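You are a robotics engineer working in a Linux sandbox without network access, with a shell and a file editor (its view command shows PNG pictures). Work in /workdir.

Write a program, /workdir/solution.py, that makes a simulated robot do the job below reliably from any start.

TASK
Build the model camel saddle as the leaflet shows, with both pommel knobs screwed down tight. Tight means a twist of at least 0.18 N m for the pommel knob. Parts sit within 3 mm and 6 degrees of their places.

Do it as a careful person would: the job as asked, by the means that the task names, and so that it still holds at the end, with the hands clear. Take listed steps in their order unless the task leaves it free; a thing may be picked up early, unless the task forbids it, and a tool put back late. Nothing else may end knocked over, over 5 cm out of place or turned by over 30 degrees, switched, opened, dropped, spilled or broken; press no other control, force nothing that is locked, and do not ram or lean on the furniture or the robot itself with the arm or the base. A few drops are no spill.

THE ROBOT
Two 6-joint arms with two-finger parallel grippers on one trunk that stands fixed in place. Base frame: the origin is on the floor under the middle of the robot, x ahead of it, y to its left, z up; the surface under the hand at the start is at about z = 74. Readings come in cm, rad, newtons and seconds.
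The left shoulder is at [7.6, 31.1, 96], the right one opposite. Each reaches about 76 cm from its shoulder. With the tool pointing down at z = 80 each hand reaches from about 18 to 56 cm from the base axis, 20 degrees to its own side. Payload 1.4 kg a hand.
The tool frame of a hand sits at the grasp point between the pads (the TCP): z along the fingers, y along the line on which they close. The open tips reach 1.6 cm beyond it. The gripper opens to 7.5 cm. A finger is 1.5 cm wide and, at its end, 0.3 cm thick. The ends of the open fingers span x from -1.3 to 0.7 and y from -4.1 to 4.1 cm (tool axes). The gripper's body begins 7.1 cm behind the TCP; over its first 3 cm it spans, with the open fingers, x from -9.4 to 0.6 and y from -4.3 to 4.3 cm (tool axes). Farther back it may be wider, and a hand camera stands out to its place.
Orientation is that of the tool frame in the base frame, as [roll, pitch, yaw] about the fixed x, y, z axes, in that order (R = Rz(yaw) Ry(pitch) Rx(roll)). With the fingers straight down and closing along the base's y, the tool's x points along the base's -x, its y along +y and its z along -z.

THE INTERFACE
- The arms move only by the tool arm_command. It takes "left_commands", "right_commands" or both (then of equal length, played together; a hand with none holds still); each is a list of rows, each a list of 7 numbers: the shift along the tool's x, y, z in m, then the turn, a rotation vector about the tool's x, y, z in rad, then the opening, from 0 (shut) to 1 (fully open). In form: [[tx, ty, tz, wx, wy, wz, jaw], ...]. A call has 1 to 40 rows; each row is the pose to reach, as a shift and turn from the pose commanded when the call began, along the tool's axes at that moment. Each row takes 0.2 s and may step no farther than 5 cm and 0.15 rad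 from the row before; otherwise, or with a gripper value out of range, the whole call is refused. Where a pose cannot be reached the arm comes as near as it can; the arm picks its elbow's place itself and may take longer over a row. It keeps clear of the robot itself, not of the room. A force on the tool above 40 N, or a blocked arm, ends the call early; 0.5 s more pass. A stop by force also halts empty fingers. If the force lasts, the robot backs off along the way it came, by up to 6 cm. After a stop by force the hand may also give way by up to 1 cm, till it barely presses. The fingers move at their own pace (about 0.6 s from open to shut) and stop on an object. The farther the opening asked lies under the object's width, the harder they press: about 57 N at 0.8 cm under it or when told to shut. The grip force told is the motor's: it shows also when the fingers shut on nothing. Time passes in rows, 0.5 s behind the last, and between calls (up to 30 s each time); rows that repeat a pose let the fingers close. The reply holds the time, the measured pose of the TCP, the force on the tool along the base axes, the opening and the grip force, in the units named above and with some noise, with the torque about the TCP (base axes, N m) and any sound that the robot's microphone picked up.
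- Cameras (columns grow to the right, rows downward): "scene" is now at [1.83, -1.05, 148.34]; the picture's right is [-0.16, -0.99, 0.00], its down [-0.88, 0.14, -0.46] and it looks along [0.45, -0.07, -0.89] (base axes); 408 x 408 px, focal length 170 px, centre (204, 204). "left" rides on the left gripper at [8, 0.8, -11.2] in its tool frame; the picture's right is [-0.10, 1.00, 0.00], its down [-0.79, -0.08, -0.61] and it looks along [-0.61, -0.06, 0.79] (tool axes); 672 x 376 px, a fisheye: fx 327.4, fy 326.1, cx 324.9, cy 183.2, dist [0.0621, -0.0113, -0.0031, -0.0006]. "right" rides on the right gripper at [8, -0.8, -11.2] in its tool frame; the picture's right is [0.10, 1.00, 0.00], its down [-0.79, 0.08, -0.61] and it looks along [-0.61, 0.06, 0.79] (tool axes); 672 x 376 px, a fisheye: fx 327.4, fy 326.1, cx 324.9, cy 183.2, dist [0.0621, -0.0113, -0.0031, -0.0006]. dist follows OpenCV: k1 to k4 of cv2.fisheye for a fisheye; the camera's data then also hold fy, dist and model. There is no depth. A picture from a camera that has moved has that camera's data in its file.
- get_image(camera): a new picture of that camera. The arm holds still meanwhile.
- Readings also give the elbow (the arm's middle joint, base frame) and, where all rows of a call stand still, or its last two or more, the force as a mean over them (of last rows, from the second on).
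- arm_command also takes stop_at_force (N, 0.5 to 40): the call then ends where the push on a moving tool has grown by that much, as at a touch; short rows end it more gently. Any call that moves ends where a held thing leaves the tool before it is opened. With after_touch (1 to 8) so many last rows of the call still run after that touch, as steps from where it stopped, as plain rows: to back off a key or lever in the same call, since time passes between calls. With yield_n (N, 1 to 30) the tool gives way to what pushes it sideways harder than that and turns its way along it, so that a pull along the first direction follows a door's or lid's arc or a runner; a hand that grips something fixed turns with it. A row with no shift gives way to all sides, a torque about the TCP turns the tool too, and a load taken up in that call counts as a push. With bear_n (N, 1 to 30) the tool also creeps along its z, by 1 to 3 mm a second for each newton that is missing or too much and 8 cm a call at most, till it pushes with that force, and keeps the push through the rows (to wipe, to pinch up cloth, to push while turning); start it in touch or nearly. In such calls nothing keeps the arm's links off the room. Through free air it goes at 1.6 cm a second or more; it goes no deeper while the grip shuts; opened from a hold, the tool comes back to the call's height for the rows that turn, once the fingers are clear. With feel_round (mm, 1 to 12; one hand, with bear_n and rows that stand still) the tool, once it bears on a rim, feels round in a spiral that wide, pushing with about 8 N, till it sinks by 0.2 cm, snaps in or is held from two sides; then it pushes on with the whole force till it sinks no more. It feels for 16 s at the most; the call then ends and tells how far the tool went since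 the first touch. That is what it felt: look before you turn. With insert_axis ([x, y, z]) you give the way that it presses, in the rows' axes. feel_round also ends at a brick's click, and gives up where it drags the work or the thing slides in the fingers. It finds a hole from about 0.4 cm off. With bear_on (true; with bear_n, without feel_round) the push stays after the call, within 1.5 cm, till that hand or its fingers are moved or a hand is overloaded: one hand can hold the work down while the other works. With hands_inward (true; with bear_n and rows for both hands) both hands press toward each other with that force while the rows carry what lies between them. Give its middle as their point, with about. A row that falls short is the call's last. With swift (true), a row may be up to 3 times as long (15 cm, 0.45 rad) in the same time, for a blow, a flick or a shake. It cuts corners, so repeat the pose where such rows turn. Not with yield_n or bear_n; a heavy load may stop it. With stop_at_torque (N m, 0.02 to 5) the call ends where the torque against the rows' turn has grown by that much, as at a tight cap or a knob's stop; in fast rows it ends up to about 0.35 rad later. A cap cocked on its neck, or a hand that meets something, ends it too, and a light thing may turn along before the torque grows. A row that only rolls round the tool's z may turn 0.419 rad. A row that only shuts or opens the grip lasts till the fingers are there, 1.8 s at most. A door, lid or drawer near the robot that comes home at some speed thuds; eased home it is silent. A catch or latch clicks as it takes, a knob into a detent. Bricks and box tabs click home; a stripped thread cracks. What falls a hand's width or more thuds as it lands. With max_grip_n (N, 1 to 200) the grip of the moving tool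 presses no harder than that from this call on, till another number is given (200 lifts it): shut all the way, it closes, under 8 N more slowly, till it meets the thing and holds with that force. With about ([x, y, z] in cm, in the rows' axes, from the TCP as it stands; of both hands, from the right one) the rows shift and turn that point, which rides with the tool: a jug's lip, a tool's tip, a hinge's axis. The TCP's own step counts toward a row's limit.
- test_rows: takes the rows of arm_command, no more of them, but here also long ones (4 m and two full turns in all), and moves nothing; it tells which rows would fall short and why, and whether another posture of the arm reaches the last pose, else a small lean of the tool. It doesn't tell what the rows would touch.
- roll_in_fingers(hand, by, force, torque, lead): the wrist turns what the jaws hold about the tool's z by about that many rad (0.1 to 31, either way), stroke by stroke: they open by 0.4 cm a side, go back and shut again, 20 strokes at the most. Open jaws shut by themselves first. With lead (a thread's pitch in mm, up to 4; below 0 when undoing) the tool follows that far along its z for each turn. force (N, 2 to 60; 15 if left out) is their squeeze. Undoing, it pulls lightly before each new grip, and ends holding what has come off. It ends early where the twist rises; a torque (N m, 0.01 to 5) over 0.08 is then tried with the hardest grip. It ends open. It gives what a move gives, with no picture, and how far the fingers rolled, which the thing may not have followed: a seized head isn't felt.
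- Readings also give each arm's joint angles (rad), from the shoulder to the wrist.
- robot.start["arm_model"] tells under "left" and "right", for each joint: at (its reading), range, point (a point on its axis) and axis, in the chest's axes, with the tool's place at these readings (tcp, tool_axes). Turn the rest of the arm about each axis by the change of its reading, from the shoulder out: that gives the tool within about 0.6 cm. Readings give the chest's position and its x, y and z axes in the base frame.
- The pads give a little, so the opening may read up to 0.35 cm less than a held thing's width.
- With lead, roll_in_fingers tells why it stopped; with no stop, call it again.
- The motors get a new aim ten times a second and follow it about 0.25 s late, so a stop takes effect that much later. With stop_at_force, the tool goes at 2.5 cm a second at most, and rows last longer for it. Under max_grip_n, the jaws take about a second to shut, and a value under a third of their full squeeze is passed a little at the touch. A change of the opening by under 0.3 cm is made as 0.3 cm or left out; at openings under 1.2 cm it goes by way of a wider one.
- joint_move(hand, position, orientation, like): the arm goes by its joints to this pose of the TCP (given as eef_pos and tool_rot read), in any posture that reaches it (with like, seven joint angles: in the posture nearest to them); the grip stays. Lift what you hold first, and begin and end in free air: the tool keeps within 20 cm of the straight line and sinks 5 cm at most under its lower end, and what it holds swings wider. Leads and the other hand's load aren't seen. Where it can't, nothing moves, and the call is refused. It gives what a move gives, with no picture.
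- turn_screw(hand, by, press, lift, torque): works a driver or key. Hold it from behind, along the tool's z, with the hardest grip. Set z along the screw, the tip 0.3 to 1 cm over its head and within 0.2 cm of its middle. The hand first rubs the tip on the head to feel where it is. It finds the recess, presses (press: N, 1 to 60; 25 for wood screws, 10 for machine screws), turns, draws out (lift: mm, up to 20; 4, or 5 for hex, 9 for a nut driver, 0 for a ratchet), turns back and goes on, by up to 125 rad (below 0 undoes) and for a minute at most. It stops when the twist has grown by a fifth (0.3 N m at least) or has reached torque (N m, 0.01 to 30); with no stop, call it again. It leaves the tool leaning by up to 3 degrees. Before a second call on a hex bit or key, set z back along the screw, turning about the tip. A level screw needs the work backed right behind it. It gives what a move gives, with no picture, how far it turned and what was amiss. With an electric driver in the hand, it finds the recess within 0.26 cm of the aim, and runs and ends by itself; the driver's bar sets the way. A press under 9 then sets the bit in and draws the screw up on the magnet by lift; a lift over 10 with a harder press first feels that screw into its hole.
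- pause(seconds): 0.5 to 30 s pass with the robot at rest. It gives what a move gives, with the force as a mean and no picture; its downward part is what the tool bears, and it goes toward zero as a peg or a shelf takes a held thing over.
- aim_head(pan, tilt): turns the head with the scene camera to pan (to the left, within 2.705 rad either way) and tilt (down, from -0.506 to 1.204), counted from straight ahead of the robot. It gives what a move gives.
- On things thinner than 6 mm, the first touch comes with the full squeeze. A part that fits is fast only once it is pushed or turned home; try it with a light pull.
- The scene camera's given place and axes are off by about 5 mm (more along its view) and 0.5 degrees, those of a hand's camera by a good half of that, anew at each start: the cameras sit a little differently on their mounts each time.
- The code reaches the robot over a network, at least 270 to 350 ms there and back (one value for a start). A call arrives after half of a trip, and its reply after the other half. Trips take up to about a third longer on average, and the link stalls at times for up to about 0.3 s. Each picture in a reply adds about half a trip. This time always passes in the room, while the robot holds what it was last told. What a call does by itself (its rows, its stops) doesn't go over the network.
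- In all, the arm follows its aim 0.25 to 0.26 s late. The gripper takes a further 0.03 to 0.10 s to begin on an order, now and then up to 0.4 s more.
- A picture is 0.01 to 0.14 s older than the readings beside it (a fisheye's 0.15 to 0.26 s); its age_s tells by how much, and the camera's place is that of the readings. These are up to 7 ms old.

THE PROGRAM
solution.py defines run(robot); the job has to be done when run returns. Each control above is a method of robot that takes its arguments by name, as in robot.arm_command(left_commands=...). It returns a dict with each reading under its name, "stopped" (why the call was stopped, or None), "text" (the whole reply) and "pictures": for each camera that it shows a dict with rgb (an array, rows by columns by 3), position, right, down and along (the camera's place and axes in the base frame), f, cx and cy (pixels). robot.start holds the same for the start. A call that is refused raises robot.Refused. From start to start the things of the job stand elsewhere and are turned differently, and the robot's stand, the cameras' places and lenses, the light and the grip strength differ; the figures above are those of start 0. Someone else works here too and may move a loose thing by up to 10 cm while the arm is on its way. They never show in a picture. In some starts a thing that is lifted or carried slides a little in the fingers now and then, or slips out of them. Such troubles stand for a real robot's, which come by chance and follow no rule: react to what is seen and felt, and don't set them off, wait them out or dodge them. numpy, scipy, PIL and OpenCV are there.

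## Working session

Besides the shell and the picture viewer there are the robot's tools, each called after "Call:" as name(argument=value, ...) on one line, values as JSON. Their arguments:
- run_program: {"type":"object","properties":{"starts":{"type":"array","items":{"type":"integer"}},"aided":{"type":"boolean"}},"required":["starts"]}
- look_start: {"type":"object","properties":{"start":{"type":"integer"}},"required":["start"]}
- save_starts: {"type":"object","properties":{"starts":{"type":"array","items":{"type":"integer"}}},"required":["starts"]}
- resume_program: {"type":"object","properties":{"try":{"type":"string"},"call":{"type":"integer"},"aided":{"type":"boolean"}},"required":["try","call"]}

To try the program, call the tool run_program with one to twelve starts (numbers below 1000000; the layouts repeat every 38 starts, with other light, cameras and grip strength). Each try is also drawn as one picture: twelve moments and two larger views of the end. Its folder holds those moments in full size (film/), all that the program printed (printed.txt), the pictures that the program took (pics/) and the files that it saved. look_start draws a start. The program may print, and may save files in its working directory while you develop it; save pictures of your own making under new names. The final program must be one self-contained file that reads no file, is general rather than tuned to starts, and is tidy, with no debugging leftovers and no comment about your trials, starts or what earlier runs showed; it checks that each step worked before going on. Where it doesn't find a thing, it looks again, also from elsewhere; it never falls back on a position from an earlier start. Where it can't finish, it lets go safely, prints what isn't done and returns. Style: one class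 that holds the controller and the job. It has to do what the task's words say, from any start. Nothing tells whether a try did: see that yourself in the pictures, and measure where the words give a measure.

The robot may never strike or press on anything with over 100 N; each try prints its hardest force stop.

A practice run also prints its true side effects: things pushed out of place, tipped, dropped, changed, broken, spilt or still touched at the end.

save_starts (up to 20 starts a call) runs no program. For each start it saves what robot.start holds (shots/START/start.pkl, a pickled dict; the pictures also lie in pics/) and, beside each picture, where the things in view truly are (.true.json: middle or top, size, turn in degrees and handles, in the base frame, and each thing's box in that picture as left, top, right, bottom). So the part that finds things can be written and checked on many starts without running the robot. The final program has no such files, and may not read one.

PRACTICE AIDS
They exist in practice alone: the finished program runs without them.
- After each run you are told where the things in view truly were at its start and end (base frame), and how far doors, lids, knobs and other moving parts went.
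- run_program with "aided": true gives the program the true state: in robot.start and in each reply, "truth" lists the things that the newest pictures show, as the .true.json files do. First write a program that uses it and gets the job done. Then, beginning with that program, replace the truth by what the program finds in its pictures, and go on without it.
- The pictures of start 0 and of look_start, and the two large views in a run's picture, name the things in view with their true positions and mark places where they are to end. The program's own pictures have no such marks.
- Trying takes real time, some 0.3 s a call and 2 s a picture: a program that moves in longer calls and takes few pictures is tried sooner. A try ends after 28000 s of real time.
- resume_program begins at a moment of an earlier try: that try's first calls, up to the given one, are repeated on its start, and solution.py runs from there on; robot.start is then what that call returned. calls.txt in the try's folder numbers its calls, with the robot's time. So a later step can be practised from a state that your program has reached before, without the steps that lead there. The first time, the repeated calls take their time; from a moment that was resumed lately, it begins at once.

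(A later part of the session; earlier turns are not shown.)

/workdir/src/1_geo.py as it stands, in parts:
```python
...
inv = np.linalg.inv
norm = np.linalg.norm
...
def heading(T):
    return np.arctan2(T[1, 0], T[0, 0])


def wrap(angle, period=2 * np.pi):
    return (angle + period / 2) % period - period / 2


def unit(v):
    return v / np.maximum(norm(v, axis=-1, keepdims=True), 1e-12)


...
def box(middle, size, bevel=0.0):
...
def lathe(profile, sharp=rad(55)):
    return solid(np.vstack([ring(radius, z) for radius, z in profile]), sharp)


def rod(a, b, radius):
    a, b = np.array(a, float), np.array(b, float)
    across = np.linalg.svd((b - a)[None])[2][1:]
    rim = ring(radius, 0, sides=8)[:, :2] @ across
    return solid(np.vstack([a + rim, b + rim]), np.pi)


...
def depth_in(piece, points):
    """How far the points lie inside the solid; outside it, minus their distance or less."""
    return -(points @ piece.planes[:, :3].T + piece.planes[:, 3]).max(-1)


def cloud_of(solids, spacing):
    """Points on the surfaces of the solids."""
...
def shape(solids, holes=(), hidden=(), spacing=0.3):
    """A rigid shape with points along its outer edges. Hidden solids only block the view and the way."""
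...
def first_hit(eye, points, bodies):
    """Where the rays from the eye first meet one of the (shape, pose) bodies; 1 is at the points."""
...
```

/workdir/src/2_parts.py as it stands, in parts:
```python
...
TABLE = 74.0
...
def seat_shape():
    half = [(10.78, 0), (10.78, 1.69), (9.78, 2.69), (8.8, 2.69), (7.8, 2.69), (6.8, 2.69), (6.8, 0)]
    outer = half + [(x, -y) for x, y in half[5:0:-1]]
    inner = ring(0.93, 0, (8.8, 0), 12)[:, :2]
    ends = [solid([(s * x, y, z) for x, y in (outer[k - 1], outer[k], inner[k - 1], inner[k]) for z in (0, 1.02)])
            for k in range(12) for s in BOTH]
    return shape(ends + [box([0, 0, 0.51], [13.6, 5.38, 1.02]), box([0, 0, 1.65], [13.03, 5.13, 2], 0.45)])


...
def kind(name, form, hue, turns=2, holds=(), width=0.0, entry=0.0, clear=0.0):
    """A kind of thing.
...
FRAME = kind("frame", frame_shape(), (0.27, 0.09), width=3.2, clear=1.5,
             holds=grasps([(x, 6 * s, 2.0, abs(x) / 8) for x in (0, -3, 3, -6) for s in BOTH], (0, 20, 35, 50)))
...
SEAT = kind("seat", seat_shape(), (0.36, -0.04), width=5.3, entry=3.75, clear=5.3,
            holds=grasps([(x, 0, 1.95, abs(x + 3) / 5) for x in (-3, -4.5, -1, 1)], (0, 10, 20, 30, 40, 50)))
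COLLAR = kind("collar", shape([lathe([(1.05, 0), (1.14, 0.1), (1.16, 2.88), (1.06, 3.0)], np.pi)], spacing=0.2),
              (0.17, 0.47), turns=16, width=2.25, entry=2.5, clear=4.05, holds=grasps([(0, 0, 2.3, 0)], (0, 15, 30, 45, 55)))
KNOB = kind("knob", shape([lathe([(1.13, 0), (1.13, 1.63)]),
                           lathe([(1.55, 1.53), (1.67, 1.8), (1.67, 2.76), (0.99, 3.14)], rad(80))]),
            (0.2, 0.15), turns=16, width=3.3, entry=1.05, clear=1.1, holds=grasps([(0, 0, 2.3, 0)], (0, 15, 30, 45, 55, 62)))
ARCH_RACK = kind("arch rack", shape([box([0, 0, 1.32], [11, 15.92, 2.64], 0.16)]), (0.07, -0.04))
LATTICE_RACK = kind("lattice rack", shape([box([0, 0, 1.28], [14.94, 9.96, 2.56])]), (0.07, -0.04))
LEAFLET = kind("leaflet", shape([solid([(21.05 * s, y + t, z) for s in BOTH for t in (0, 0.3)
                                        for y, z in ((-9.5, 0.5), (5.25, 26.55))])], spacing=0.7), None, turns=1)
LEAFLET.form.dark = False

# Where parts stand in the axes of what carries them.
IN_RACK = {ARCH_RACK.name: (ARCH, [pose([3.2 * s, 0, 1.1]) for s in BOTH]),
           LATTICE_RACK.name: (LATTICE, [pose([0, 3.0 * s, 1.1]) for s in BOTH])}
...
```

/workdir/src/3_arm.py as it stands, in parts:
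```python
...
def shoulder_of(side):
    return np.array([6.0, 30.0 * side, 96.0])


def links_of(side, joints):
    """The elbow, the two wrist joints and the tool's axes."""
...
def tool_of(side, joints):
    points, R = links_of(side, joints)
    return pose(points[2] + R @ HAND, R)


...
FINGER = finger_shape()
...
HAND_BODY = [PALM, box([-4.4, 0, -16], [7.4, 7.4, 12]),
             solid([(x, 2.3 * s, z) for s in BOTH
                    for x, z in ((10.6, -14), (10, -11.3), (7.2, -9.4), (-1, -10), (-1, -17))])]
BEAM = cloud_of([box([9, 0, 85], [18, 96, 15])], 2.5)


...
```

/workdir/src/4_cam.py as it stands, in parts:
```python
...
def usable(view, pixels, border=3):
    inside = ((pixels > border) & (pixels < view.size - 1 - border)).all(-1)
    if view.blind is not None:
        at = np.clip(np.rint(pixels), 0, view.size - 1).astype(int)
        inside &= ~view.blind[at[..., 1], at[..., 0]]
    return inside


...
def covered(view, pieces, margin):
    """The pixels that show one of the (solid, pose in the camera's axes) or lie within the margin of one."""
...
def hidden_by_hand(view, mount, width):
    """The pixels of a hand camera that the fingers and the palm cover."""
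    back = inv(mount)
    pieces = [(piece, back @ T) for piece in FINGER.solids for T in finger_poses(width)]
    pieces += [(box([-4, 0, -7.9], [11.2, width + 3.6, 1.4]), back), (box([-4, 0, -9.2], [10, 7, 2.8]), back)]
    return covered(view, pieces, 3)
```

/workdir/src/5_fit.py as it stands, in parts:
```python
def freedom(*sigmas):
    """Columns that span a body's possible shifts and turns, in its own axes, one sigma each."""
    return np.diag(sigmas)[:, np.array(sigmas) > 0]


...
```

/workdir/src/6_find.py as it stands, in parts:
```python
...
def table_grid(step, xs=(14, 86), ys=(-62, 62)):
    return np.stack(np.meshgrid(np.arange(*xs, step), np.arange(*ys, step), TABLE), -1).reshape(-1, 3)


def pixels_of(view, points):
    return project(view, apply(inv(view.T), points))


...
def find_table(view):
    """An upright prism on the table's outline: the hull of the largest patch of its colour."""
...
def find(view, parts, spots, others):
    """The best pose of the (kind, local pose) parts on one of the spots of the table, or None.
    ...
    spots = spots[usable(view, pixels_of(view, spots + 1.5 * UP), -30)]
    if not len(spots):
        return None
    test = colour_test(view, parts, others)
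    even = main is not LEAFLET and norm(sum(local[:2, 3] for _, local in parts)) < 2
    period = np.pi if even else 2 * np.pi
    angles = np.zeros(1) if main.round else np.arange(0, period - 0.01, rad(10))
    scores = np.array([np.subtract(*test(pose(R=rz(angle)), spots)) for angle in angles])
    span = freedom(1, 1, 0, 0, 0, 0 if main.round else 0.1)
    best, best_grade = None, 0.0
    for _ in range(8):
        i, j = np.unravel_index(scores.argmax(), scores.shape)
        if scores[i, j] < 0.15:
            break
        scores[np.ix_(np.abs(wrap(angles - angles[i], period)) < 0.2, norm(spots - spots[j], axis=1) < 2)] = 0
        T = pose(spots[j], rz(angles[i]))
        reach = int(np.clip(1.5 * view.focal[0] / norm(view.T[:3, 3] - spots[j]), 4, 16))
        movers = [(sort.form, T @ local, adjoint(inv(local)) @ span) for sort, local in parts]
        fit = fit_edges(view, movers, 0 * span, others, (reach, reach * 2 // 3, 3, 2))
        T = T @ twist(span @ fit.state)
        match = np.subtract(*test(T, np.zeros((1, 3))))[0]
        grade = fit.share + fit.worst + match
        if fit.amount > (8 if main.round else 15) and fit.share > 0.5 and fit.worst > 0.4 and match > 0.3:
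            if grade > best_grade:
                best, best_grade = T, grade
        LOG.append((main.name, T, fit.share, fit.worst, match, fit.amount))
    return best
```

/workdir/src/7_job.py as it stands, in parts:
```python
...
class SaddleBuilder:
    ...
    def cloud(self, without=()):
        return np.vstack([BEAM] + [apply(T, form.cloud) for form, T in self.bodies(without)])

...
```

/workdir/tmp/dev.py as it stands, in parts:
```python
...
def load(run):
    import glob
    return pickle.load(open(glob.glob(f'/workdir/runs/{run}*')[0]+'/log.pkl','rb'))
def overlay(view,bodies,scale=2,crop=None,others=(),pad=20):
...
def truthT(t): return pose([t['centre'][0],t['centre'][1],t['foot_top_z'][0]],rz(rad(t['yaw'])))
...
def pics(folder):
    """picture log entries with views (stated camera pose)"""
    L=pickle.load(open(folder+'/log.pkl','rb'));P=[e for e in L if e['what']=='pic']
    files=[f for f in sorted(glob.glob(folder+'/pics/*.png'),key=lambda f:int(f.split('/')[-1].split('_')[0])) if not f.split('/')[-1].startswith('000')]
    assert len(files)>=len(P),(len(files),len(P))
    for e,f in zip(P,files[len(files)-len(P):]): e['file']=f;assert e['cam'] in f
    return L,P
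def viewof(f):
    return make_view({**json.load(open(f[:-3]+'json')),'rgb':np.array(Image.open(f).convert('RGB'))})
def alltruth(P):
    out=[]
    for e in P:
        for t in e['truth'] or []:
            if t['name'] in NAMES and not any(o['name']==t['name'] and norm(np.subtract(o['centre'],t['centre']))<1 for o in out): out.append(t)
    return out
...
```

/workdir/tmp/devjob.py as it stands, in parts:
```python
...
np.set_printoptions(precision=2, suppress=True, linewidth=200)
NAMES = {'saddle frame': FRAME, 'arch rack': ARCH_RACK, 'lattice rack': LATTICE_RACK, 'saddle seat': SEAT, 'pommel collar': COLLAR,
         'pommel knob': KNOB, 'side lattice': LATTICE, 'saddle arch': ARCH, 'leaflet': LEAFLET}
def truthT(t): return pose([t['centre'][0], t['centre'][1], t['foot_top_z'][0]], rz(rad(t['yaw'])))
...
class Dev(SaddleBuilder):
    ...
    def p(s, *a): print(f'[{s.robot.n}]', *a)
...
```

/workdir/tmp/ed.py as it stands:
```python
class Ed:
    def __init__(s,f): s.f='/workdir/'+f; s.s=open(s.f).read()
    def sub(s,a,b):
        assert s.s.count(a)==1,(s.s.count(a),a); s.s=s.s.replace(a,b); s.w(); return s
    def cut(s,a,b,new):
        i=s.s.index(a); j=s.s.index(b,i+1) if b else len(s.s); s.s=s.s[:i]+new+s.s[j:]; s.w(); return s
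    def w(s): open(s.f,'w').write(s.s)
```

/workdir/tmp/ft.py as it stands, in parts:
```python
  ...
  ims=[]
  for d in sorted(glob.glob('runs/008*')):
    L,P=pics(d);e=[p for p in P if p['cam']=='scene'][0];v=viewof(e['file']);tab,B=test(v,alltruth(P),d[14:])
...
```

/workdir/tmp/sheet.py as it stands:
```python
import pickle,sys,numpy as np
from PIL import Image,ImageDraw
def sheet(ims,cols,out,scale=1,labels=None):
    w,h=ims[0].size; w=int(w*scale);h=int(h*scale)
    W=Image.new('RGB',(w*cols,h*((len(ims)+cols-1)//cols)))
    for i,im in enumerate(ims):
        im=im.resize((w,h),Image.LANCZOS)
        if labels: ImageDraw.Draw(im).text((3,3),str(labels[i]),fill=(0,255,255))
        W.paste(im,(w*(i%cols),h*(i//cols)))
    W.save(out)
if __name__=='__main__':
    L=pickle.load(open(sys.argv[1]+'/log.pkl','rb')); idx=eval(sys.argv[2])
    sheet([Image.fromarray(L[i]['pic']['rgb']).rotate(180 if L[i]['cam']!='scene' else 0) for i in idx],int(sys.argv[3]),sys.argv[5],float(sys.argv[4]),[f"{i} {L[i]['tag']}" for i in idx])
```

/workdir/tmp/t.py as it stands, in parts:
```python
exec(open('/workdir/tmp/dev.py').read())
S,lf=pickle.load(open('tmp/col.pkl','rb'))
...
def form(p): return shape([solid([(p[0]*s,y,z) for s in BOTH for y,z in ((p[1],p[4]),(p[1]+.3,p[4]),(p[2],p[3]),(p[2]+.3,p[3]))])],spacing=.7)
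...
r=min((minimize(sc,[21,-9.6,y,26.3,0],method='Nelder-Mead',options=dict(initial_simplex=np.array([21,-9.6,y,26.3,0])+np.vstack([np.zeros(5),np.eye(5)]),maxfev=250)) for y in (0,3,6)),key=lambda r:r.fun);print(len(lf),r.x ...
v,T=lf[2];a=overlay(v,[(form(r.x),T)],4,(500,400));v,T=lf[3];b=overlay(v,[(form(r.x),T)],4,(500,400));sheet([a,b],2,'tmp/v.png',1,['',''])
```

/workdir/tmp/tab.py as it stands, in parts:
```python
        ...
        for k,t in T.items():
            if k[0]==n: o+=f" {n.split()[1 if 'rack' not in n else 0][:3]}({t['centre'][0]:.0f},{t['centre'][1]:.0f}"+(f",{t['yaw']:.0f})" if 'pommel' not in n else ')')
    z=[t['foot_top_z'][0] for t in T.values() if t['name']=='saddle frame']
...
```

```bash
cd /workdir && cat > tmp/lay.py <<'E'
exec(open('/workdir/tmp/dev.py').read())
for s in range(38):
    tr=[]
    for f in glob.glob(f'shots/{s}/pics/*.true.json'):
        d=json.load(open(f)); d=d if isinstance(d,list) else d.get('things',d)
        for t in d:
            if not any(o['name']==t['name'] and norm(np.subtract(o['centre'],t['centre']))<1 for o in tr): tr.append(t)
    if s==0: print([t for t in tr if t['name']=='clay pot'])
    o=f'{s:2d}'
    for n in ('clay pot','leaflet'):
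        o+=' '+n[:4]+' '+' '.join(f"({t['centre'][0]:.0f},{t['centre'][1]:.0f}"+(f",{t['yaw']:.0f})" if n=='leaflet' else ')') for t in tr if t['name']==n)
    o+=' | '+' '.join(n.split()[-1][:3]+''.join(f"({t['centre'][0]:.0f},{t['centre'][1]:.0f})" for t in tr if t['name']==n) for n in ('saddle frame','arch rack','lattice rack','saddle seat','pommel collar','pommel knob'))
    print(o)
E
python3 tmp/lay.py
```

```text
[]
 0 clay  leaf  | fra(40,3) rac(46,24) rac(51,-24) sea(33,-36) col(31,32)(59,34) kno(61,-29)(38,-17)
 1 clay  leaf (73,3,-90) | fra(32,5) rac(49,33) rac(46,-20) sea(28,-22) col(50,8)(29,20) kno(48,-43)(49,-33)
 2 clay  leaf (70,14,-92) | fra(33,16) rac(46,47) rac(50,-2) sea(30,-7) col(44,29)(26,44) kno(47,-19)(63,-14)
 3 clay  leaf (70,8,-96) | fra(34,-1) rac(47,19) rac(50,-21) sea(25,-24) col(32,33)(40,35) kno(35,-39)(39,-30)
 4 clay  leaf  | fra(42,6) rac(46,37) rac(48,-18) sea(30,-26) col(48,49)(28,7) kno(31,-36)(61,-16)
 5 clay  leaf  | fra(58,-3) rac rac(40,-28) sea(25,-23) col(41,4)(49,20) kno(34,-4)(28,-37)
 6 clay  leaf (72,22,-90) | fra(48,16) rac(47,39) rac(48,-8) sea(32,-27) col(23,13)(27,46) kno(22,4)(27,-1)
 7 clay  leaf  | fra(38,21) rac(41,39) rac(45,-6) sea(24,-12) col(21,24)(22,42) kno(49,-22)(70,-5)
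 8 clay  leaf (69,-4,-90) | fra(40,3) rac(48,28) rac(45,-28) sea(30,-24) col(19,18)(34,27) kno(58,-32)(52,-43)
 9 clay  leaf  | fra(48,18) rac(47,44) rac sea(41,-26) col(34,46)(31,38) kno(52,-24)(45,4)
10 clay  leaf  | fra(34,-2) rac(46,18) rac(56,-20) sea(38,-24) col(38,34)(24,16) kno(39,-36)(66,-40)
11 clay  leaf  | fra(34,17) rac(48,36) rac(45,-14) sea(34,-36) col(28,31)(55,19) kno(32,-9)(46,2)
12 clay  leaf  | fra(43,18) rac(49,40) rac(42,-19) sea(48,1) col(24,20)(24,27) kno(54,-15)(65,-23)
13 clay  leaf (62,40,-49) | fra(36,-0) rac(32,36) rac sea(60,-14) col(41,28)(39,22) kno(42,-18)(50,15)
14 clay  leaf (68,23,-92) | fra(41,15) rac(36,39) rac(37,-13) sea(21,2) col(48,38)(25,21) kno(39,-30)(66,-15)
15 clay  leaf (71,5,-90) | fra(35,9) rac(38,30) rac(46,-16) sea(36,-21) col(53,23)(21,26) kno(30,-39)(23,-4)
16 clay  leaf (69,4,-97) | fra(40,10) rac(46,38) rac(50,-17) sea(33,-24) col(32,45)(51,25) kno(56,-31)(41,-3)
17 clay  leaf  | fra(39,14) rac(45,40) rac(51,-10) sea(29,-16) col(31,43)(22,45) kno(40,-7)(60,-11)
18 clay  leaf  | fra(53,10) rac(53,38) rac(53,-14) sea(34,-18) col(38,13)(28,21) kno(68,3)(55,-27)
19 clay  leaf (68,11,-83) | fra(42,6) rac(38,32) rac(47,-21) sea(30,-20) col(20,6)(22,32) kno(42,-42)(60,-37)
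20 clay  leaf  | fra(44,12) rac(51,39) rac sea(28,-10) col(38,28)(28,10) kno(56,-31)(58,-3)
21 clay  leaf (69,26,-88) | fra(42,20) rac(38,48) rac(52,-6) sea(36,-10) col(22,28)(22,9) kno(47,-20)(56,-28)
22 clay  leaf  | fra(43,5) rac(36,28) rac sea(40,-19) col(55,23)(41,47) kno(25,-20)(65,-37)
23 clay  leaf (68,14,-86) | fra(40,8) rac(44,30) rac(50,-18) sea(30,-23) col(19,19) kno(49,-31)(61,-24)
24 clay  leaf  | fra(42,15) rac(35,38) rac(41,-9) sea(27,-8) col(37,51)(21,15) kno(51,-24)(54,-4)
25 clay  leaf (72,1,-90) | fra(44,6) rac(37,30) rac(50,-15) sea(23,4) col(36,50)(24,28) kno(38,-29)(47,-35)
26 clay  leaf  | fra(49,8) rac(45,30) rac(54,-20) sea(26,-17) col(29,-1)(52,40) kno(47,-34)(63,-38)
27 clay  leaf  | fra(36,22) rac(49,49) rac(50,-4) sea(38,-23) col(20,48)(35,50) kno(33,-2)(57,10)
28 clay  leaf  | fra(49,20) rac(51,43) rac sea(40,-9) col(51,55)(26,27) kno(33,-15)(41,-28)
29 clay  leaf (69,3,-85) | fra(36,8) rac(42,33) rac(43,-18) sea(26,-18) col(27,38)(51,3) kno(38,-41)(59,-33)
30 clay  leaf  | fra(45,17) rac(49,40) rac(51,-15) sea(29,-30) col(27,2)(37,40) kno(46,-31)(71,-6)
31 clay  leaf  | fra(52,8) rac(41,29) rac sea(37,-35) col(64,30)(30,8) kno(41,-5)(36,-20)
32 clay  leaf  | fra(48,6) rac(53,27) rac sea(49,-22) col(35,18)(52,49) kno(38,-5)(42,-11)
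33 clay  leaf  | fra(46,7) rac(48,34) rac(54,-21) sea(39,-20) col(22,23)(33,32) kno(72,-29)(56,-34)
34 clay  leaf (72,14,-92) | fra(46,12) rac(40,35) rac(39,-15) sea(23,-16) col(26,8) kno(61,-22)(50,-27)
35 clay  leaf (72,12,-89) | fra(30,18) rac(42,44) rac(50,-8) sea(27,-14) col(25,37)(48,18) kno(46,-32)(57,-22)
36 clay  leaf  | fra(50,9) rac(40,30) rac(50,-14) sea(31,-25) col(23,38)(26,12) kno(66,-10)(70,-27)
37 clay  leaf  | fra(42,9) rac(54,33) rac(48,-15) sea(32,-20) col(32,26)(32,47) kno(75,-20)(41,-30)
```

```bash
cd /workdir && cat > tmp/lay2.py <<'E'
exec(open('/workdir/tmp/dev.py').read())
ims=[]
for d in sorted(glob.glob('runs/008*')):
    L,P=pics(d);tr=[]
    for e in P:
        for t in e['truth'] or []:
            if t['name'] in('clay pot','leaflet') and not any(o['name']==t['name'] and norm(np.subtract(o['centre'],t['centre']))<1 for o in tr): tr.append(t)
    print(d[14:],[(t['name'],t['centre'],t['size'] if 'size' in t else '',t['yaw']) for t in tr])
    e=[p for p in P if p['cam']=='scene'][0]
    if d[14:] in('5','13','6','1'): ims.append(Image.open(e['file']).convert('RGB').resize((816,816),Image.BICUBIC).crop((0,130,816,680)))
sheet(ims,2,'tmp/v.png',1,['']*12)
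E
python3 tmp/lay2.py
```

```text
1 [('leaflet', [72.6, 2.7, 87.3], [42.0, 19.3, 26.5], -90.0)]
10 [('leaflet', [76.0, 6.1, 87.3], [42.0, 19.3, 26.5], -88.0)]
11 [('leaflet', [69.8, 6.6, 87.3], [42.0, 19.3, 26.5], -94.0)]
13 [('clay pot', [34.6, 72.8, 78.6], [9.2, 9.0, 9.1], -45.0), ('leaflet', [61.6, 39.5, 87.3], [42.0, 19.3, 26.5], -49.0)]
2 [('leaflet', [69.9, 13.9, 87.3], [42.0, 19.3, 26.5], -92.0), ('clay pot', [74.0, -32.0, 78.6], [9.2, 9.0, 9.1], -90.0)]
3 [('leaflet', [70.2, 8.5, 87.3], [42.0, 19.3, 26.5], -96.0)]
4 [('leaflet', [69.0, 13.7, 87.3], [42.0, 19.3, 26.5], -94.0), ('clay pot', [74.0, -42.0, 78.6], [9.2, 9.0, 9.1], -90.0)]
5 [('clay pot', [40.3, -64.4, 78.6], [9.2, 9.0, 9.1], -135.0), ('leaflet', [75.1, -18.1, 87.3], [42.0, 19.3, 26.5], -135.0)]
6 [('leaflet', [72.4, 22.5, 87.3], [42.0, 19.3, 26.5], -90.0), ('clay pot', [74.0, -37.0, 78.6], [9.2, 9.0, 9.1], -90.0)]
7 [('leaflet', [71.5, 24.4, 87.3], [42.0, 19.3, 26.5], -89.0), ('clay pot', [74.0, -37.0, 78.6], [9.2, 9.0, 9.1], -90.0)]
8 [('leaflet', [69.3, -4.2, 87.3], [42.0, 19.3, 26.5], -90.0)]
9 [('leaflet', [79.8, 17.0, 87.3], [42.0, 19.3, 26.5], -86.0)]
```

View /workdir/tmp/v.png

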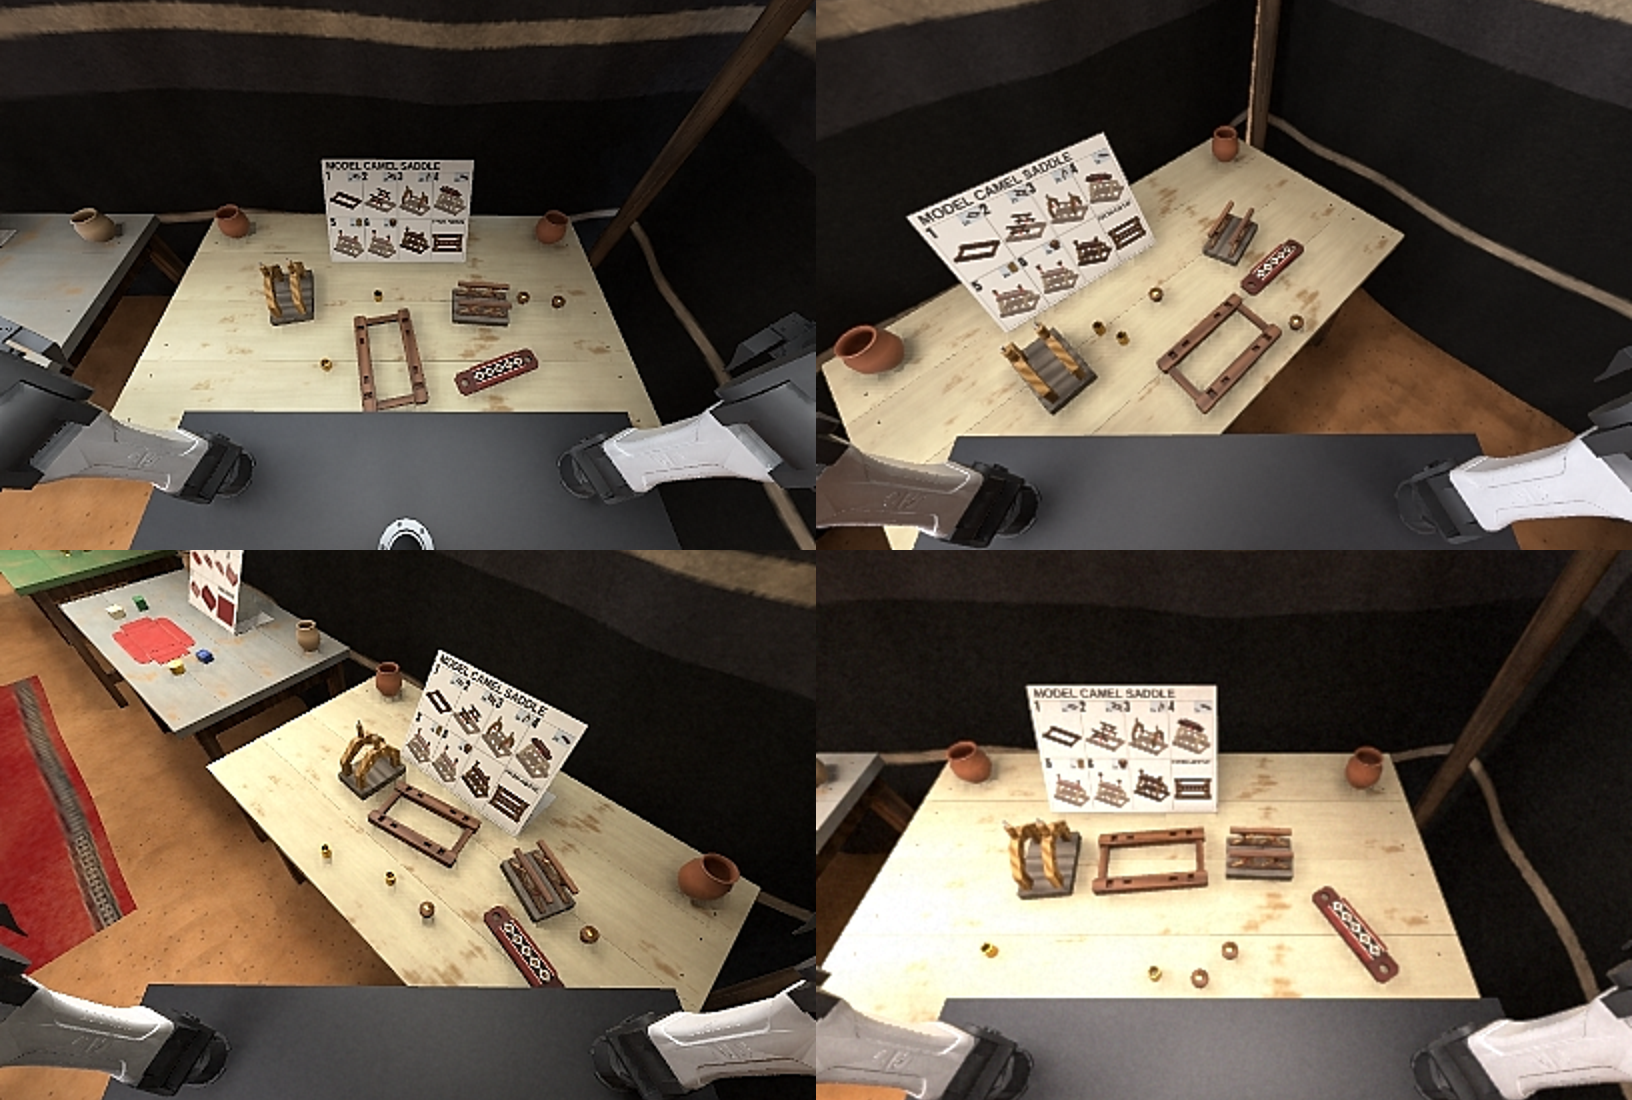

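```bash
cd /workdir && cat > tmp/e1.py <<'E'
exec(open('tmp/ed.py').read())
e=Ed('src/3_arm.py')
e.sub("BEAM = cloud_of([box([9, 0, 85], [18, 96, 15])], 2.5)\n","BEAM = box([9, 0, 85], [18, 96, 15])\nBEAM_CLOUD = cloud_of([BEAM], 2.5)\n")
Ed('src/7_job.py').sub("np.vstack([BEAM] +","np.vstack([BEAM_CLOUD] +")
e=Ed('src/4_cam.py')
e.s+='''

def hidden_by_robot(view, arms):
    """The pixels of the scene camera that the beam and the (side, joints) arms cover."""
    pieces = [(BEAM, np.eye(4))]
    for side, joints in arms:
        spine = np.vstack([shoulder_of(side), links_of(side, joints)[0]])
        pieces += [(rod(a, b, 5), np.eye(4)) for a, b in zip(spine, spine[1:])]
        pieces += [(piece, tool_of(side, joints)) for piece in HAND_BODY + FINGER.solids]
    return covered(view, [(piece, inv(view.T) @ T) for piece, T in pieces], 2)
''';e.w()
e=Ed('src/2_parts.py')
e.sub("LEAFLET.form.dark = False\n","""LEAFLET.form.dark = False
POT = kind("pot", shape([lathe([(2.9, 0), (4.3, 2.5), (4.55, 4.5), (3.9, 6.6), (3.3, 9.1)], np.pi)], spacing=0.5), (0.45, 0.1), turns=16)
""")
e=Ed('src/6_find.py')
e.sub("""    span = freedom(1, 1,""","""    if main is LEAFLET:
        scores[np.stack([np.sin(angles), -np.cos(angles)], 1) @ unit(view.T[:2, 3] - spots[:, :2]).T < 0.5] = 0
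    span = freedom(1, 1,""")
e.sub("and match > 0.3:","and match > 0.22:")
E
python3 tmp/e1.py
cat > tmp/ft.py <<'E'
exec(open('/workdir/tmp/dev.py').read())
I=np.eye(4)
GROUPS=[[(LEAFLET,I)],[(FRAME,I)]]+[[(r,I)]+[(IN_RACK[r.name][0],T) for T in IN_RACK[r.name][1]] for r in (ARCH_RACK,LATTICE_RACK)]+[[(SEAT,I)]]+[[(POT,I)]]*2+[[(KNOB,I)]]*2+[[(COLLAR,I)]]*2
NAMES['clay pot']=POT
def test(v,tr,name,groups=GROUPS,tab=None,others=(),step=1.5):
    global LOG
    t0=time.time();tab=tab or find_table(v);others=list(others);o=name
    for parts in groups:
        LOG=[];k=parts[0][0];g=table_grid(step/(1+(k in(KNOB,COLLAR))),(14,100),(-80,80));g=g[depth_in(tab,g)>-3];T=find(v,parts,g,others);c=[truthT(t) for t in tr if NAMES.get(t['name']) is k]
        near=lambda T:any(norm((T-C)[:3,3])<3 and abs(wrap(heading(T)-heading(C),2*np.pi/len(k.turns)))<.2 for C in c)
        good=max([l for l in LOG if near(l[1])],key=lambda l:sum(l[2:5]),default=None);bad=max([l for l in LOG if not near(l[1])],key=lambda l:sum(l[2:5]),default=None)
        f=lambda l:'/'.join(f'{x*100:.0f}' for x in l[2:5]) if l else '-'
        o+=f" |{k.name[:2]} {'NONE' if T is None else ('?' if not c else '%.1f'%min(norm((T-C)[:3,3]) for C in c) if near(T) else 'WRONG')} {f(good)} {f(bad)}"
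        if T is not None: others+=[(s.form,T@l) for s,l in parts]
    print(o,f'{time.time()-t0:.0f}s',flush=True);return tab,others
def scene(d):
    L,P=pics(d);e=[p for p in P if p['cam']=='scene'][0];v=viewof(e['file'])
    v.blind=hidden_by_robot(v,[(s,np.array([1.2*s,0,1.7,1.2,0,0])) for s in (1,-1)]);return v,P
if __name__=='__main__':
  ims=[]
  for d in sorted(glob.glob('runs/008*')):
    v,P=scene(d);tab,B=test(v,alltruth(P),d[14:],GROUPS[:7])
    c=tab.corners[tab.corners[:,2]>0]*[1,1,0]+[0,0,TABLE];v.rgb[v.blind]//=2;cv2.polylines(v.rgb,[cv2.convexHull(np.int32(pixels_of(v,c)))],True,(255,0,255));ims.append(overlay(v,B,1).crop((0,100,408,330)))
  sheet(ims,4,'tmp/v.png',1,['']*12)
E
python3 tmp/ft.py
```

```text
1 |le 0.7 71/69/49 38/35/54 |fr 0.6 93/93/39 60/32/38 |ar 0.4 85/83/58 53/51/41 |la 0.7 74/70/55 56/53/51 |se 0.8 74/73/37 38/34/29 |po ? - 77/69/30 |po NONE - 73/65/21 3s
10 |le 0.7 67/58/65 41/34/57 |fr 1.0 86/84/50 54/23/43 |ar 1.1 81/81/46 46/39/41 |la 1.1 75/74/53 48/37/57 |se 1.0 82/65/42 32/31/33 |po ? - 77/73/30 |po ? - 72/66/23 4s
11 |le 0.9 74/68/69 41/38/58 |fr 1.0 90/89/40 31/26/26 |ar 1.0 90/89/58 46/41/44 |la 1.3 77/61/51 55/47/48 |se 1.4 83/72/35 41/40/35 |po ? - 79/73/28 |po ? - 75/69/31 3s
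13 |le 1.5 70/65/73 43/43/59 |fr 1.4 93/93/59 34/31/34 |ar 1.5 85/84/45 43/41/32 |la 1.9 71/69/66 52/48/54 |se 1.8 66/66/44 43/41/39 |po 1.9 76/74/37 32/15/25 |po NONE - 28/18/19 3s
2 |le 0.9 67/60/57 49/44/49 |fr 0.2 91/91/44 57/28/38 |ar 0.5 85/82/56 43/42/44 |la 0.4 72/72/58 51/45/52 |se 0.2 69/69/32 33/31/34 |po WRONG 77/66/17 65/63/29 |po NONE 77/66/17 - 3s
3 |le 1.2 64/58/75 36/33/58 |fr 1.0 88/88/47 52/21/44 |ar 1.2 83/83/56 46/43/46 |la 1.0 72/70/67 46/40/58 |se NONE - 30/28/32 |po ? - 75/72/31 |po NONE - 74/65/19 4s
4 |le 1.5 61/57/74 39/37/62 |fr 1.3 88/87/68 55/18/40 |ar 1.5 82/80/62 44/40/46 |la 1.6 69/61/58 46/38/50 |se 1.3 65/63/35 48/29/29 |po 1.6 74/64/26 67/59/32 |po WRONG - 67/59/32 4s
5 |le 0.5 74/66/67 45/37/51 |fr 0.6 91/89/48 57/27/30 |ar 0.6 87/85/54 57/52/45 |la NONE - 28/21/48 |se NONE - 40/39/27 |po NONE 76/72/20 26/18/15 |po NONE 76/72/20 26/18/15 3s
6 |le 0.9 62/51/53 45/43/54 |fr 0.8 87/87/54 35/31/36 |ar 0.7 81/79/55 40/39/35 |la 0.8 72/72/55 45/37/48 |se 0.6 75/68/33 36/23/27 |po WRONG 70/57/30 65/57/40 |po 2.3 70/57/30 39/26/23 3s
7 |le 0.8 65/57/64 38/33/54 |fr 0.3 90/89/56 27/27/35 |ar 0.3 87/85/56 40/36/35 |la 0.4 73/71/49 39/28/50 |se NONE - 38/35/26 |po WRONG 69/57/34 71/67/36 |po 0.8 69/57/34 28/20/28 4s
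8 |le 1.5 55/51/56 29/27/55 |fr 0.4 87/86/66 54/24/39 |ar 0.7 79/78/59 43/43/51 |la 0.1 66/58/55 42/32/51 |se 0.1 64/59/40 29/27/29 |po ? - 63/57/31 |po ? - 67/57/20 3s
9 |le 1.3 72/64/59 38/36/54 |fr 0.6 93/91/63 32/29/42 |ar 0.5 90/87/59 46/44/44 |la 0.6 82/78/53 46/36/52 |se 0.5 84/78/40 38/34/28 |po ? - 70/68/24 |po NONE - 69/57/18 3s
```

View /workdir/tmp/v.png

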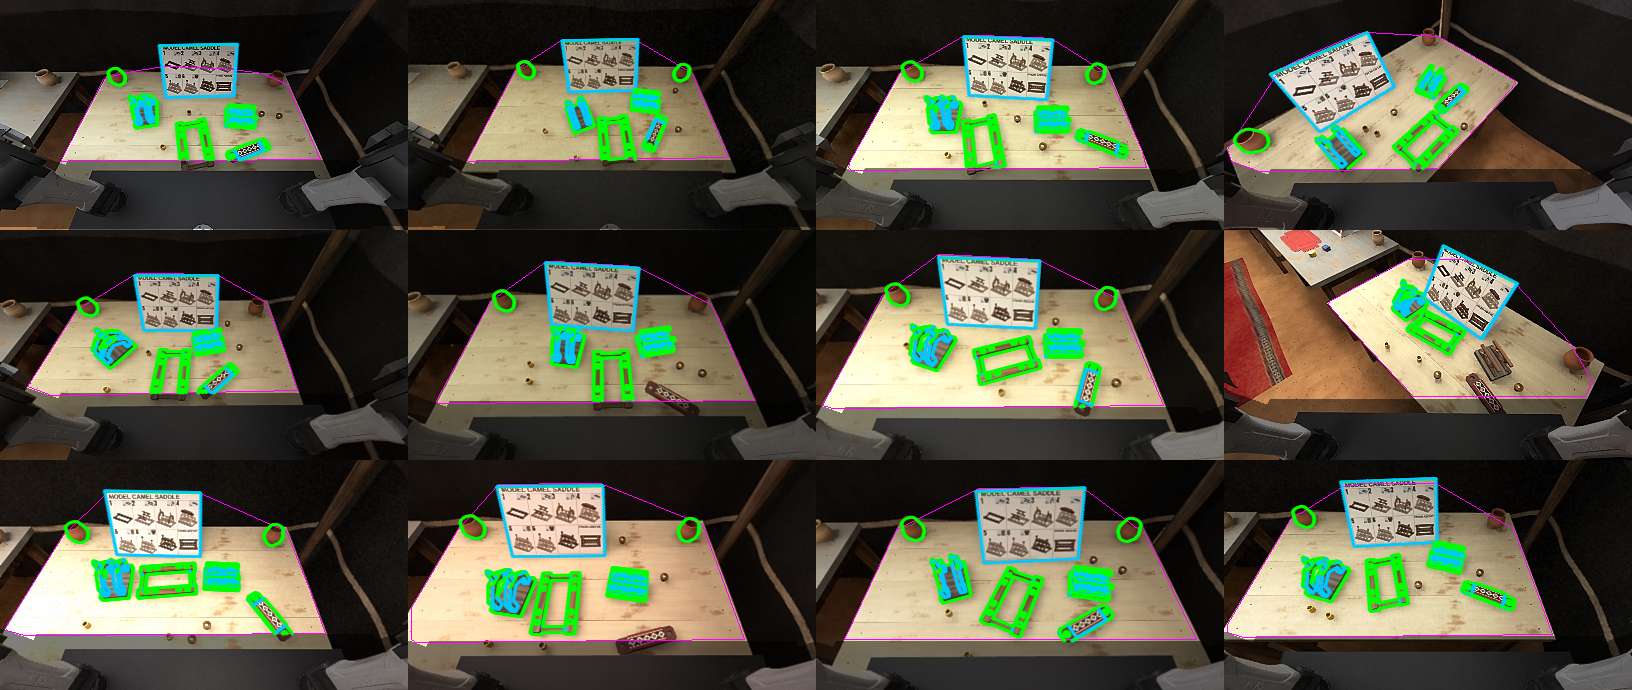

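```bash
cd /workdir && cat > tmp/e1.py <<'E'
exec(open('tmp/ed.py').read())
e=Ed('src/3_arm.py')
e.sub("BEAM = box([9, 0, 85], [18, 96, 15])\nBEAM_CLOUD = cloud_of([BEAM], 2.5)\n","BEAM = cloud_of([box([9, 0, 85], [18, 96, 15])], 2.5)\n")
Ed('src/7_job.py').sub("np.vstack([BEAM_CLOUD] +","np.vstack([BEAM] +")
Ed('src/4_cam.py').sub("pieces = [(BEAM, np.eye(4))]","pieces = [(box([7.5, 0, 85], [15, 84, 15]), np.eye(4))]")
Ed('src/2_parts.py').cut("POT = kind","\n# Where parts","")
Ed('src/6_find.py').sub("range(8)","range(12)")
Ed('tmp/ft.py').sub("+[[(POT,I)]]*2","").sub("NAMES['clay pot']=POT\n","").sub("GROUPS[:7]","GROUPS")
E
python3 tmp/e1.py; python3 tmp/ft.py > tmp/o1.txt &
cat > tmp/ft2.py <<'E'
__name__='x';exec(open('/workdir/tmp/ft.py').read())
import collections
C=pickle.load(open('tmp/cams008.pkl','rb'));print(len(C),type(C));C=list(C.values()) if isinstance(C,dict) else C
by=collections.defaultdict(list)
for c in C: by[c['file'].split('/pics')[0]].append(c)
rng=np.random.default_rng(0)
for d,cs in sorted(by.items()):
    sv,P=scene(d);tab=find_table(sv);tr=alltruth(P)
    big=[(NAMES[t['name']].form,truthT(t)) for t in tr if not NAMES[t['name']].round]
    o=d[-7:]
    for c in cs:
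        v=viewof(c['file']);v.T=c['cam'];v.blind=hidden_by_hand(v,c['mount'],c['width']);others=list(big);res=[]
        for k in (KNOB,KNOB,COLLAR,COLLAR):
            LOG=[];g=table_grid(.8,(14,100),(-80,80));g=g[(depth_in(tab,g)>-4)&(norm(g-v.T[:3,3],axis=1)<60)]
            T=find(v,[(k,I)],g,others)
            for l in LOG:
                n=min([t for t in tr if NAMES[t['name']].round],key=lambda t:norm((truthT(t)-l[1])[:3,3]));e=norm((truthT(n)-l[1])[:3,3])
                res.append((k.name,NAMES[n['name']].name if e<1.5 else 'none',T is l[1],round(norm((l[1]-v.T)[:3,3])),*[round(x,2) for x in l[2:]],round(e,2),c['file']))
            if T is not None: others.append((k.form,T))
        vis=[t for t in tr if NAMES[t['name']].round and norm(truthT(t)[:3,3]-v.T[:3,3])<58 and usable(v,pixels_of(v,np.array(t['centre'])+np.vstack([np.eye(3),-np.eye(3)])*1.5)).all() and first_hit(v.T[:3,3],np.array([t['centre']]),big)[0]>1]
        miss=[f"{t['name'][7:]}@{norm(truthT(t)[:3,3]-v.T[:3,3]):.0f}" for t in vis if not any(f is NAMES[t['name']].form and norm((T-truthT(t))[:3,3])<1.5 for f,T in others)]
        o+=f" | {len(vis)} {' '.join(miss)} {' '.join('FALSE %s/%s'%r[:2] for r in res if r[2] and r[0]!=r[1])}"
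        pickle.dump(res,open('tmp/res.pkl','ab'))
    print(o,flush=True)
E
rm -f tmp/res.pkl; python3 tmp/ft2.py; wait; cat tmp/o1.txt
```

```text
96 <class 'list'>
_start1 | 1   | 1   | 1   | 0   | 2   | 1   | 2   | 1  
start10 | 0   | 0   | 0   | 0   | 0   | 1   | 1   | 0  
start11 | 2   | 3   | 3   | 0   | 1   | 1   | 1   | 1  
start13 | 1   | 1   | 1   | 0   | 0   | 0   | 2   | 1  
_start2 | 1   | 0   | 1   | 2   | 1   | 2   | 1   | 0  FALSE collar/none
_start3 | 0   | 0   | 0   | 0   | 0   | 0   | 0   | 0  
_start4 | 1   | 0   | 0   | 1   | 1   | 2   | 2   | 0  
_start5 | 2   | 3   | 1   | 0   | 1   | 2   | 1   | 1  
_start6 | 0   | 0   | 0   | 0   | 0   | 1   | 1   | 0  
_start7 | 0   | 0   | 0   | 2   | 1   | 1   | 1   | 1 knob@52 
_start8 | 0   | 0   | 0   | 0   | 2   | 2   | 2   | 0  
_start9 | 1   | 1   | 1   | 0   | 1   | 2   | 1   | 0  
1 |le 0.7 71/69/49 38/35/54 |fr 0.6 93/92/52 59/33/38 |ar 0.4 85/83/58 53/51/41 |la 0.7 74/70/55 56/53/50 |se 0.8 73/73/42 38/34/29 |kn NONE 91/90/48 56/42/36 |kn NONE 91/90/48 56/42/36 |co NONE 89/85/48 86/80/23 |co NONE 89/85/48 86/80/23 6s
10 |le 0.7 67/58/65 41/34/57 |fr 1.1 87/83/63 58/32/31 |ar 1.1 81/81/46 46/39/41 |la 1.1 75/74/53 48/37/57 |se 1.0 82/65/42 34/32/32 |kn NONE 92/92/53 53/51/38 |kn NONE 92/92/53 53/51/38 |co NONE 80/75/49 85/77/34 |co NONE 80/75/49 85/77/34 6s
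11 |le 0.9 74/68/69 41/38/58 |fr 0.9 92/89/49 46/38/34 |ar 1.0 90/89/58 46/41/45 |la 1.3 77/61/51 55/47/49 |se 1.4 83/72/35 41/40/36 |kn NONE 97/96/57 48/41/32 |kn NONE 97/96/57 48/41/32 |co NONE 87/82/54 82/72/37 |co NONE 87/82/54 82/72/37 6s
13 |le 1.5 70/65/73 43/43/59 |fr 1.4 93/93/63 45/33/36 |ar 1.5 86/85/49 43/41/35 |la 1.9 71/69/67 52/48/54 |se 1.8 66/66/44 56/51/29 |kn NONE 95/95/55 47/39/42 |kn NONE 95/95/55 47/39/42 |co NONE 90/88/52 84/76/39 |co NONE 90/88/52 84/76/39 5s
2 |le 0.9 67/60/57 49/44/49 |fr 0.1 92/91/58 64/34/29 |ar 0.5 85/82/56 43/42/44 |la 0.4 72/72/58 51/45/52 |se 0.2 67/65/41 33/31/34 |kn NONE 94/93/59 63/56/21 |kn NONE 94/93/59 63/56/21 |co NONE 86/82/54 87/84/30 |co NONE 86/82/54 87/84/30 5s
3 |le 1.2 64/58/74 36/33/58 |fr 1.0 89/88/65 34/33/43 |ar 1.2 83/83/56 46/43/46 |la 1.0 72/70/67 46/40/59 |se 0.7 72/71/32 52/29/28 |kn 0.9 92/91/65 36/32/38 |kn NONE 93/92/62 36/32/38 |co NONE 78/77/52 82/72/43 |co NONE 78/77/52 82/72/43 6s
4 |le 1.5 61/57/72 39/37/61 |fr 1.3 88/87/68 54/18/40 |ar 1.5 82/80/62 44/40/46 |la 1.6 69/61/56 46/38/49 |se 1.2 66/65/46 48/30/26 |kn 1.0 92/91/64 32/27/38 |kn NONE 90/88/38 32/27/38 |co NONE 86/85/57 82/73/33 |co NONE 86/85/57 82/73/33 6s
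5 |le 0.5 74/66/67 53/51/49 |fr 0.6 91/89/48 57/27/29 |ar 0.6 87/85/53 57/52/44 |la NONE - 28/21/48 |se NONE 56/30/27 58/38/33 |kn 0.5 98/97/45 48/40/44 |kn NONE 98/97/45 48/40/44 |co NONE 88/86/41 79/71/30 |co NONE 88/86/41 79/71/30 5s
6 |le 0.9 62/51/52 45/43/53 |fr 0.8 87/87/53 35/31/36 |ar 0.7 81/79/54 40/39/35 |la 0.8 72/72/55 52/51/52 |se 0.6 75/69/43 45/44/25 |kn NONE 94/94/48 37/31/36 |kn NONE 94/94/48 37/31/36 |co NONE 82/80/42 76/66/28 |co NONE 82/80/42 76/66/28 6s
7 |le 0.8 65/57/65 38/33/54 |fr 0.3 90/89/55 27/27/35 |ar 0.3 87/85/56 40/36/35 |la 0.4 73/71/48 39/28/50 |se 0.4 74/74/39 44/37/22 |kn 0.5 91/90/72 54/45/32 |kn NONE 84/80/45 54/45/32 |co NONE 75/73/41 85/78/29 |co NONE 75/73/41 85/78/29 5s
8 |le 1.5 55/51/55 29/27/55 |fr 0.4 87/86/66 52/23/42 |ar 0.7 79/78/59 43/43/51 |la 0.1 67/63/54 42/32/51 |se 0.1 64/61/46 29/27/29 |kn 0.3 87/84/56 43/33/29 |kn NONE 87/84/56 43/33/29 |co NONE 73/72/48 84/76/27 |co NONE 73/72/48 84/76/27 4s
9 |le 1.3 72/64/59 41/41/50 |fr 0.6 93/91/64 32/29/42 |ar 0.5 90/87/59 46/44/44 |la 0.6 82/78/53 46/36/52 |se 0.5 84/78/40 52/49/19 |kn NONE 93/91/61 43/28/40 |kn NONE 93/91/61 43/28/40 |co NONE 82/81/47 83/74/34 |co NONE 82/81/47 83/74/34 4s
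```

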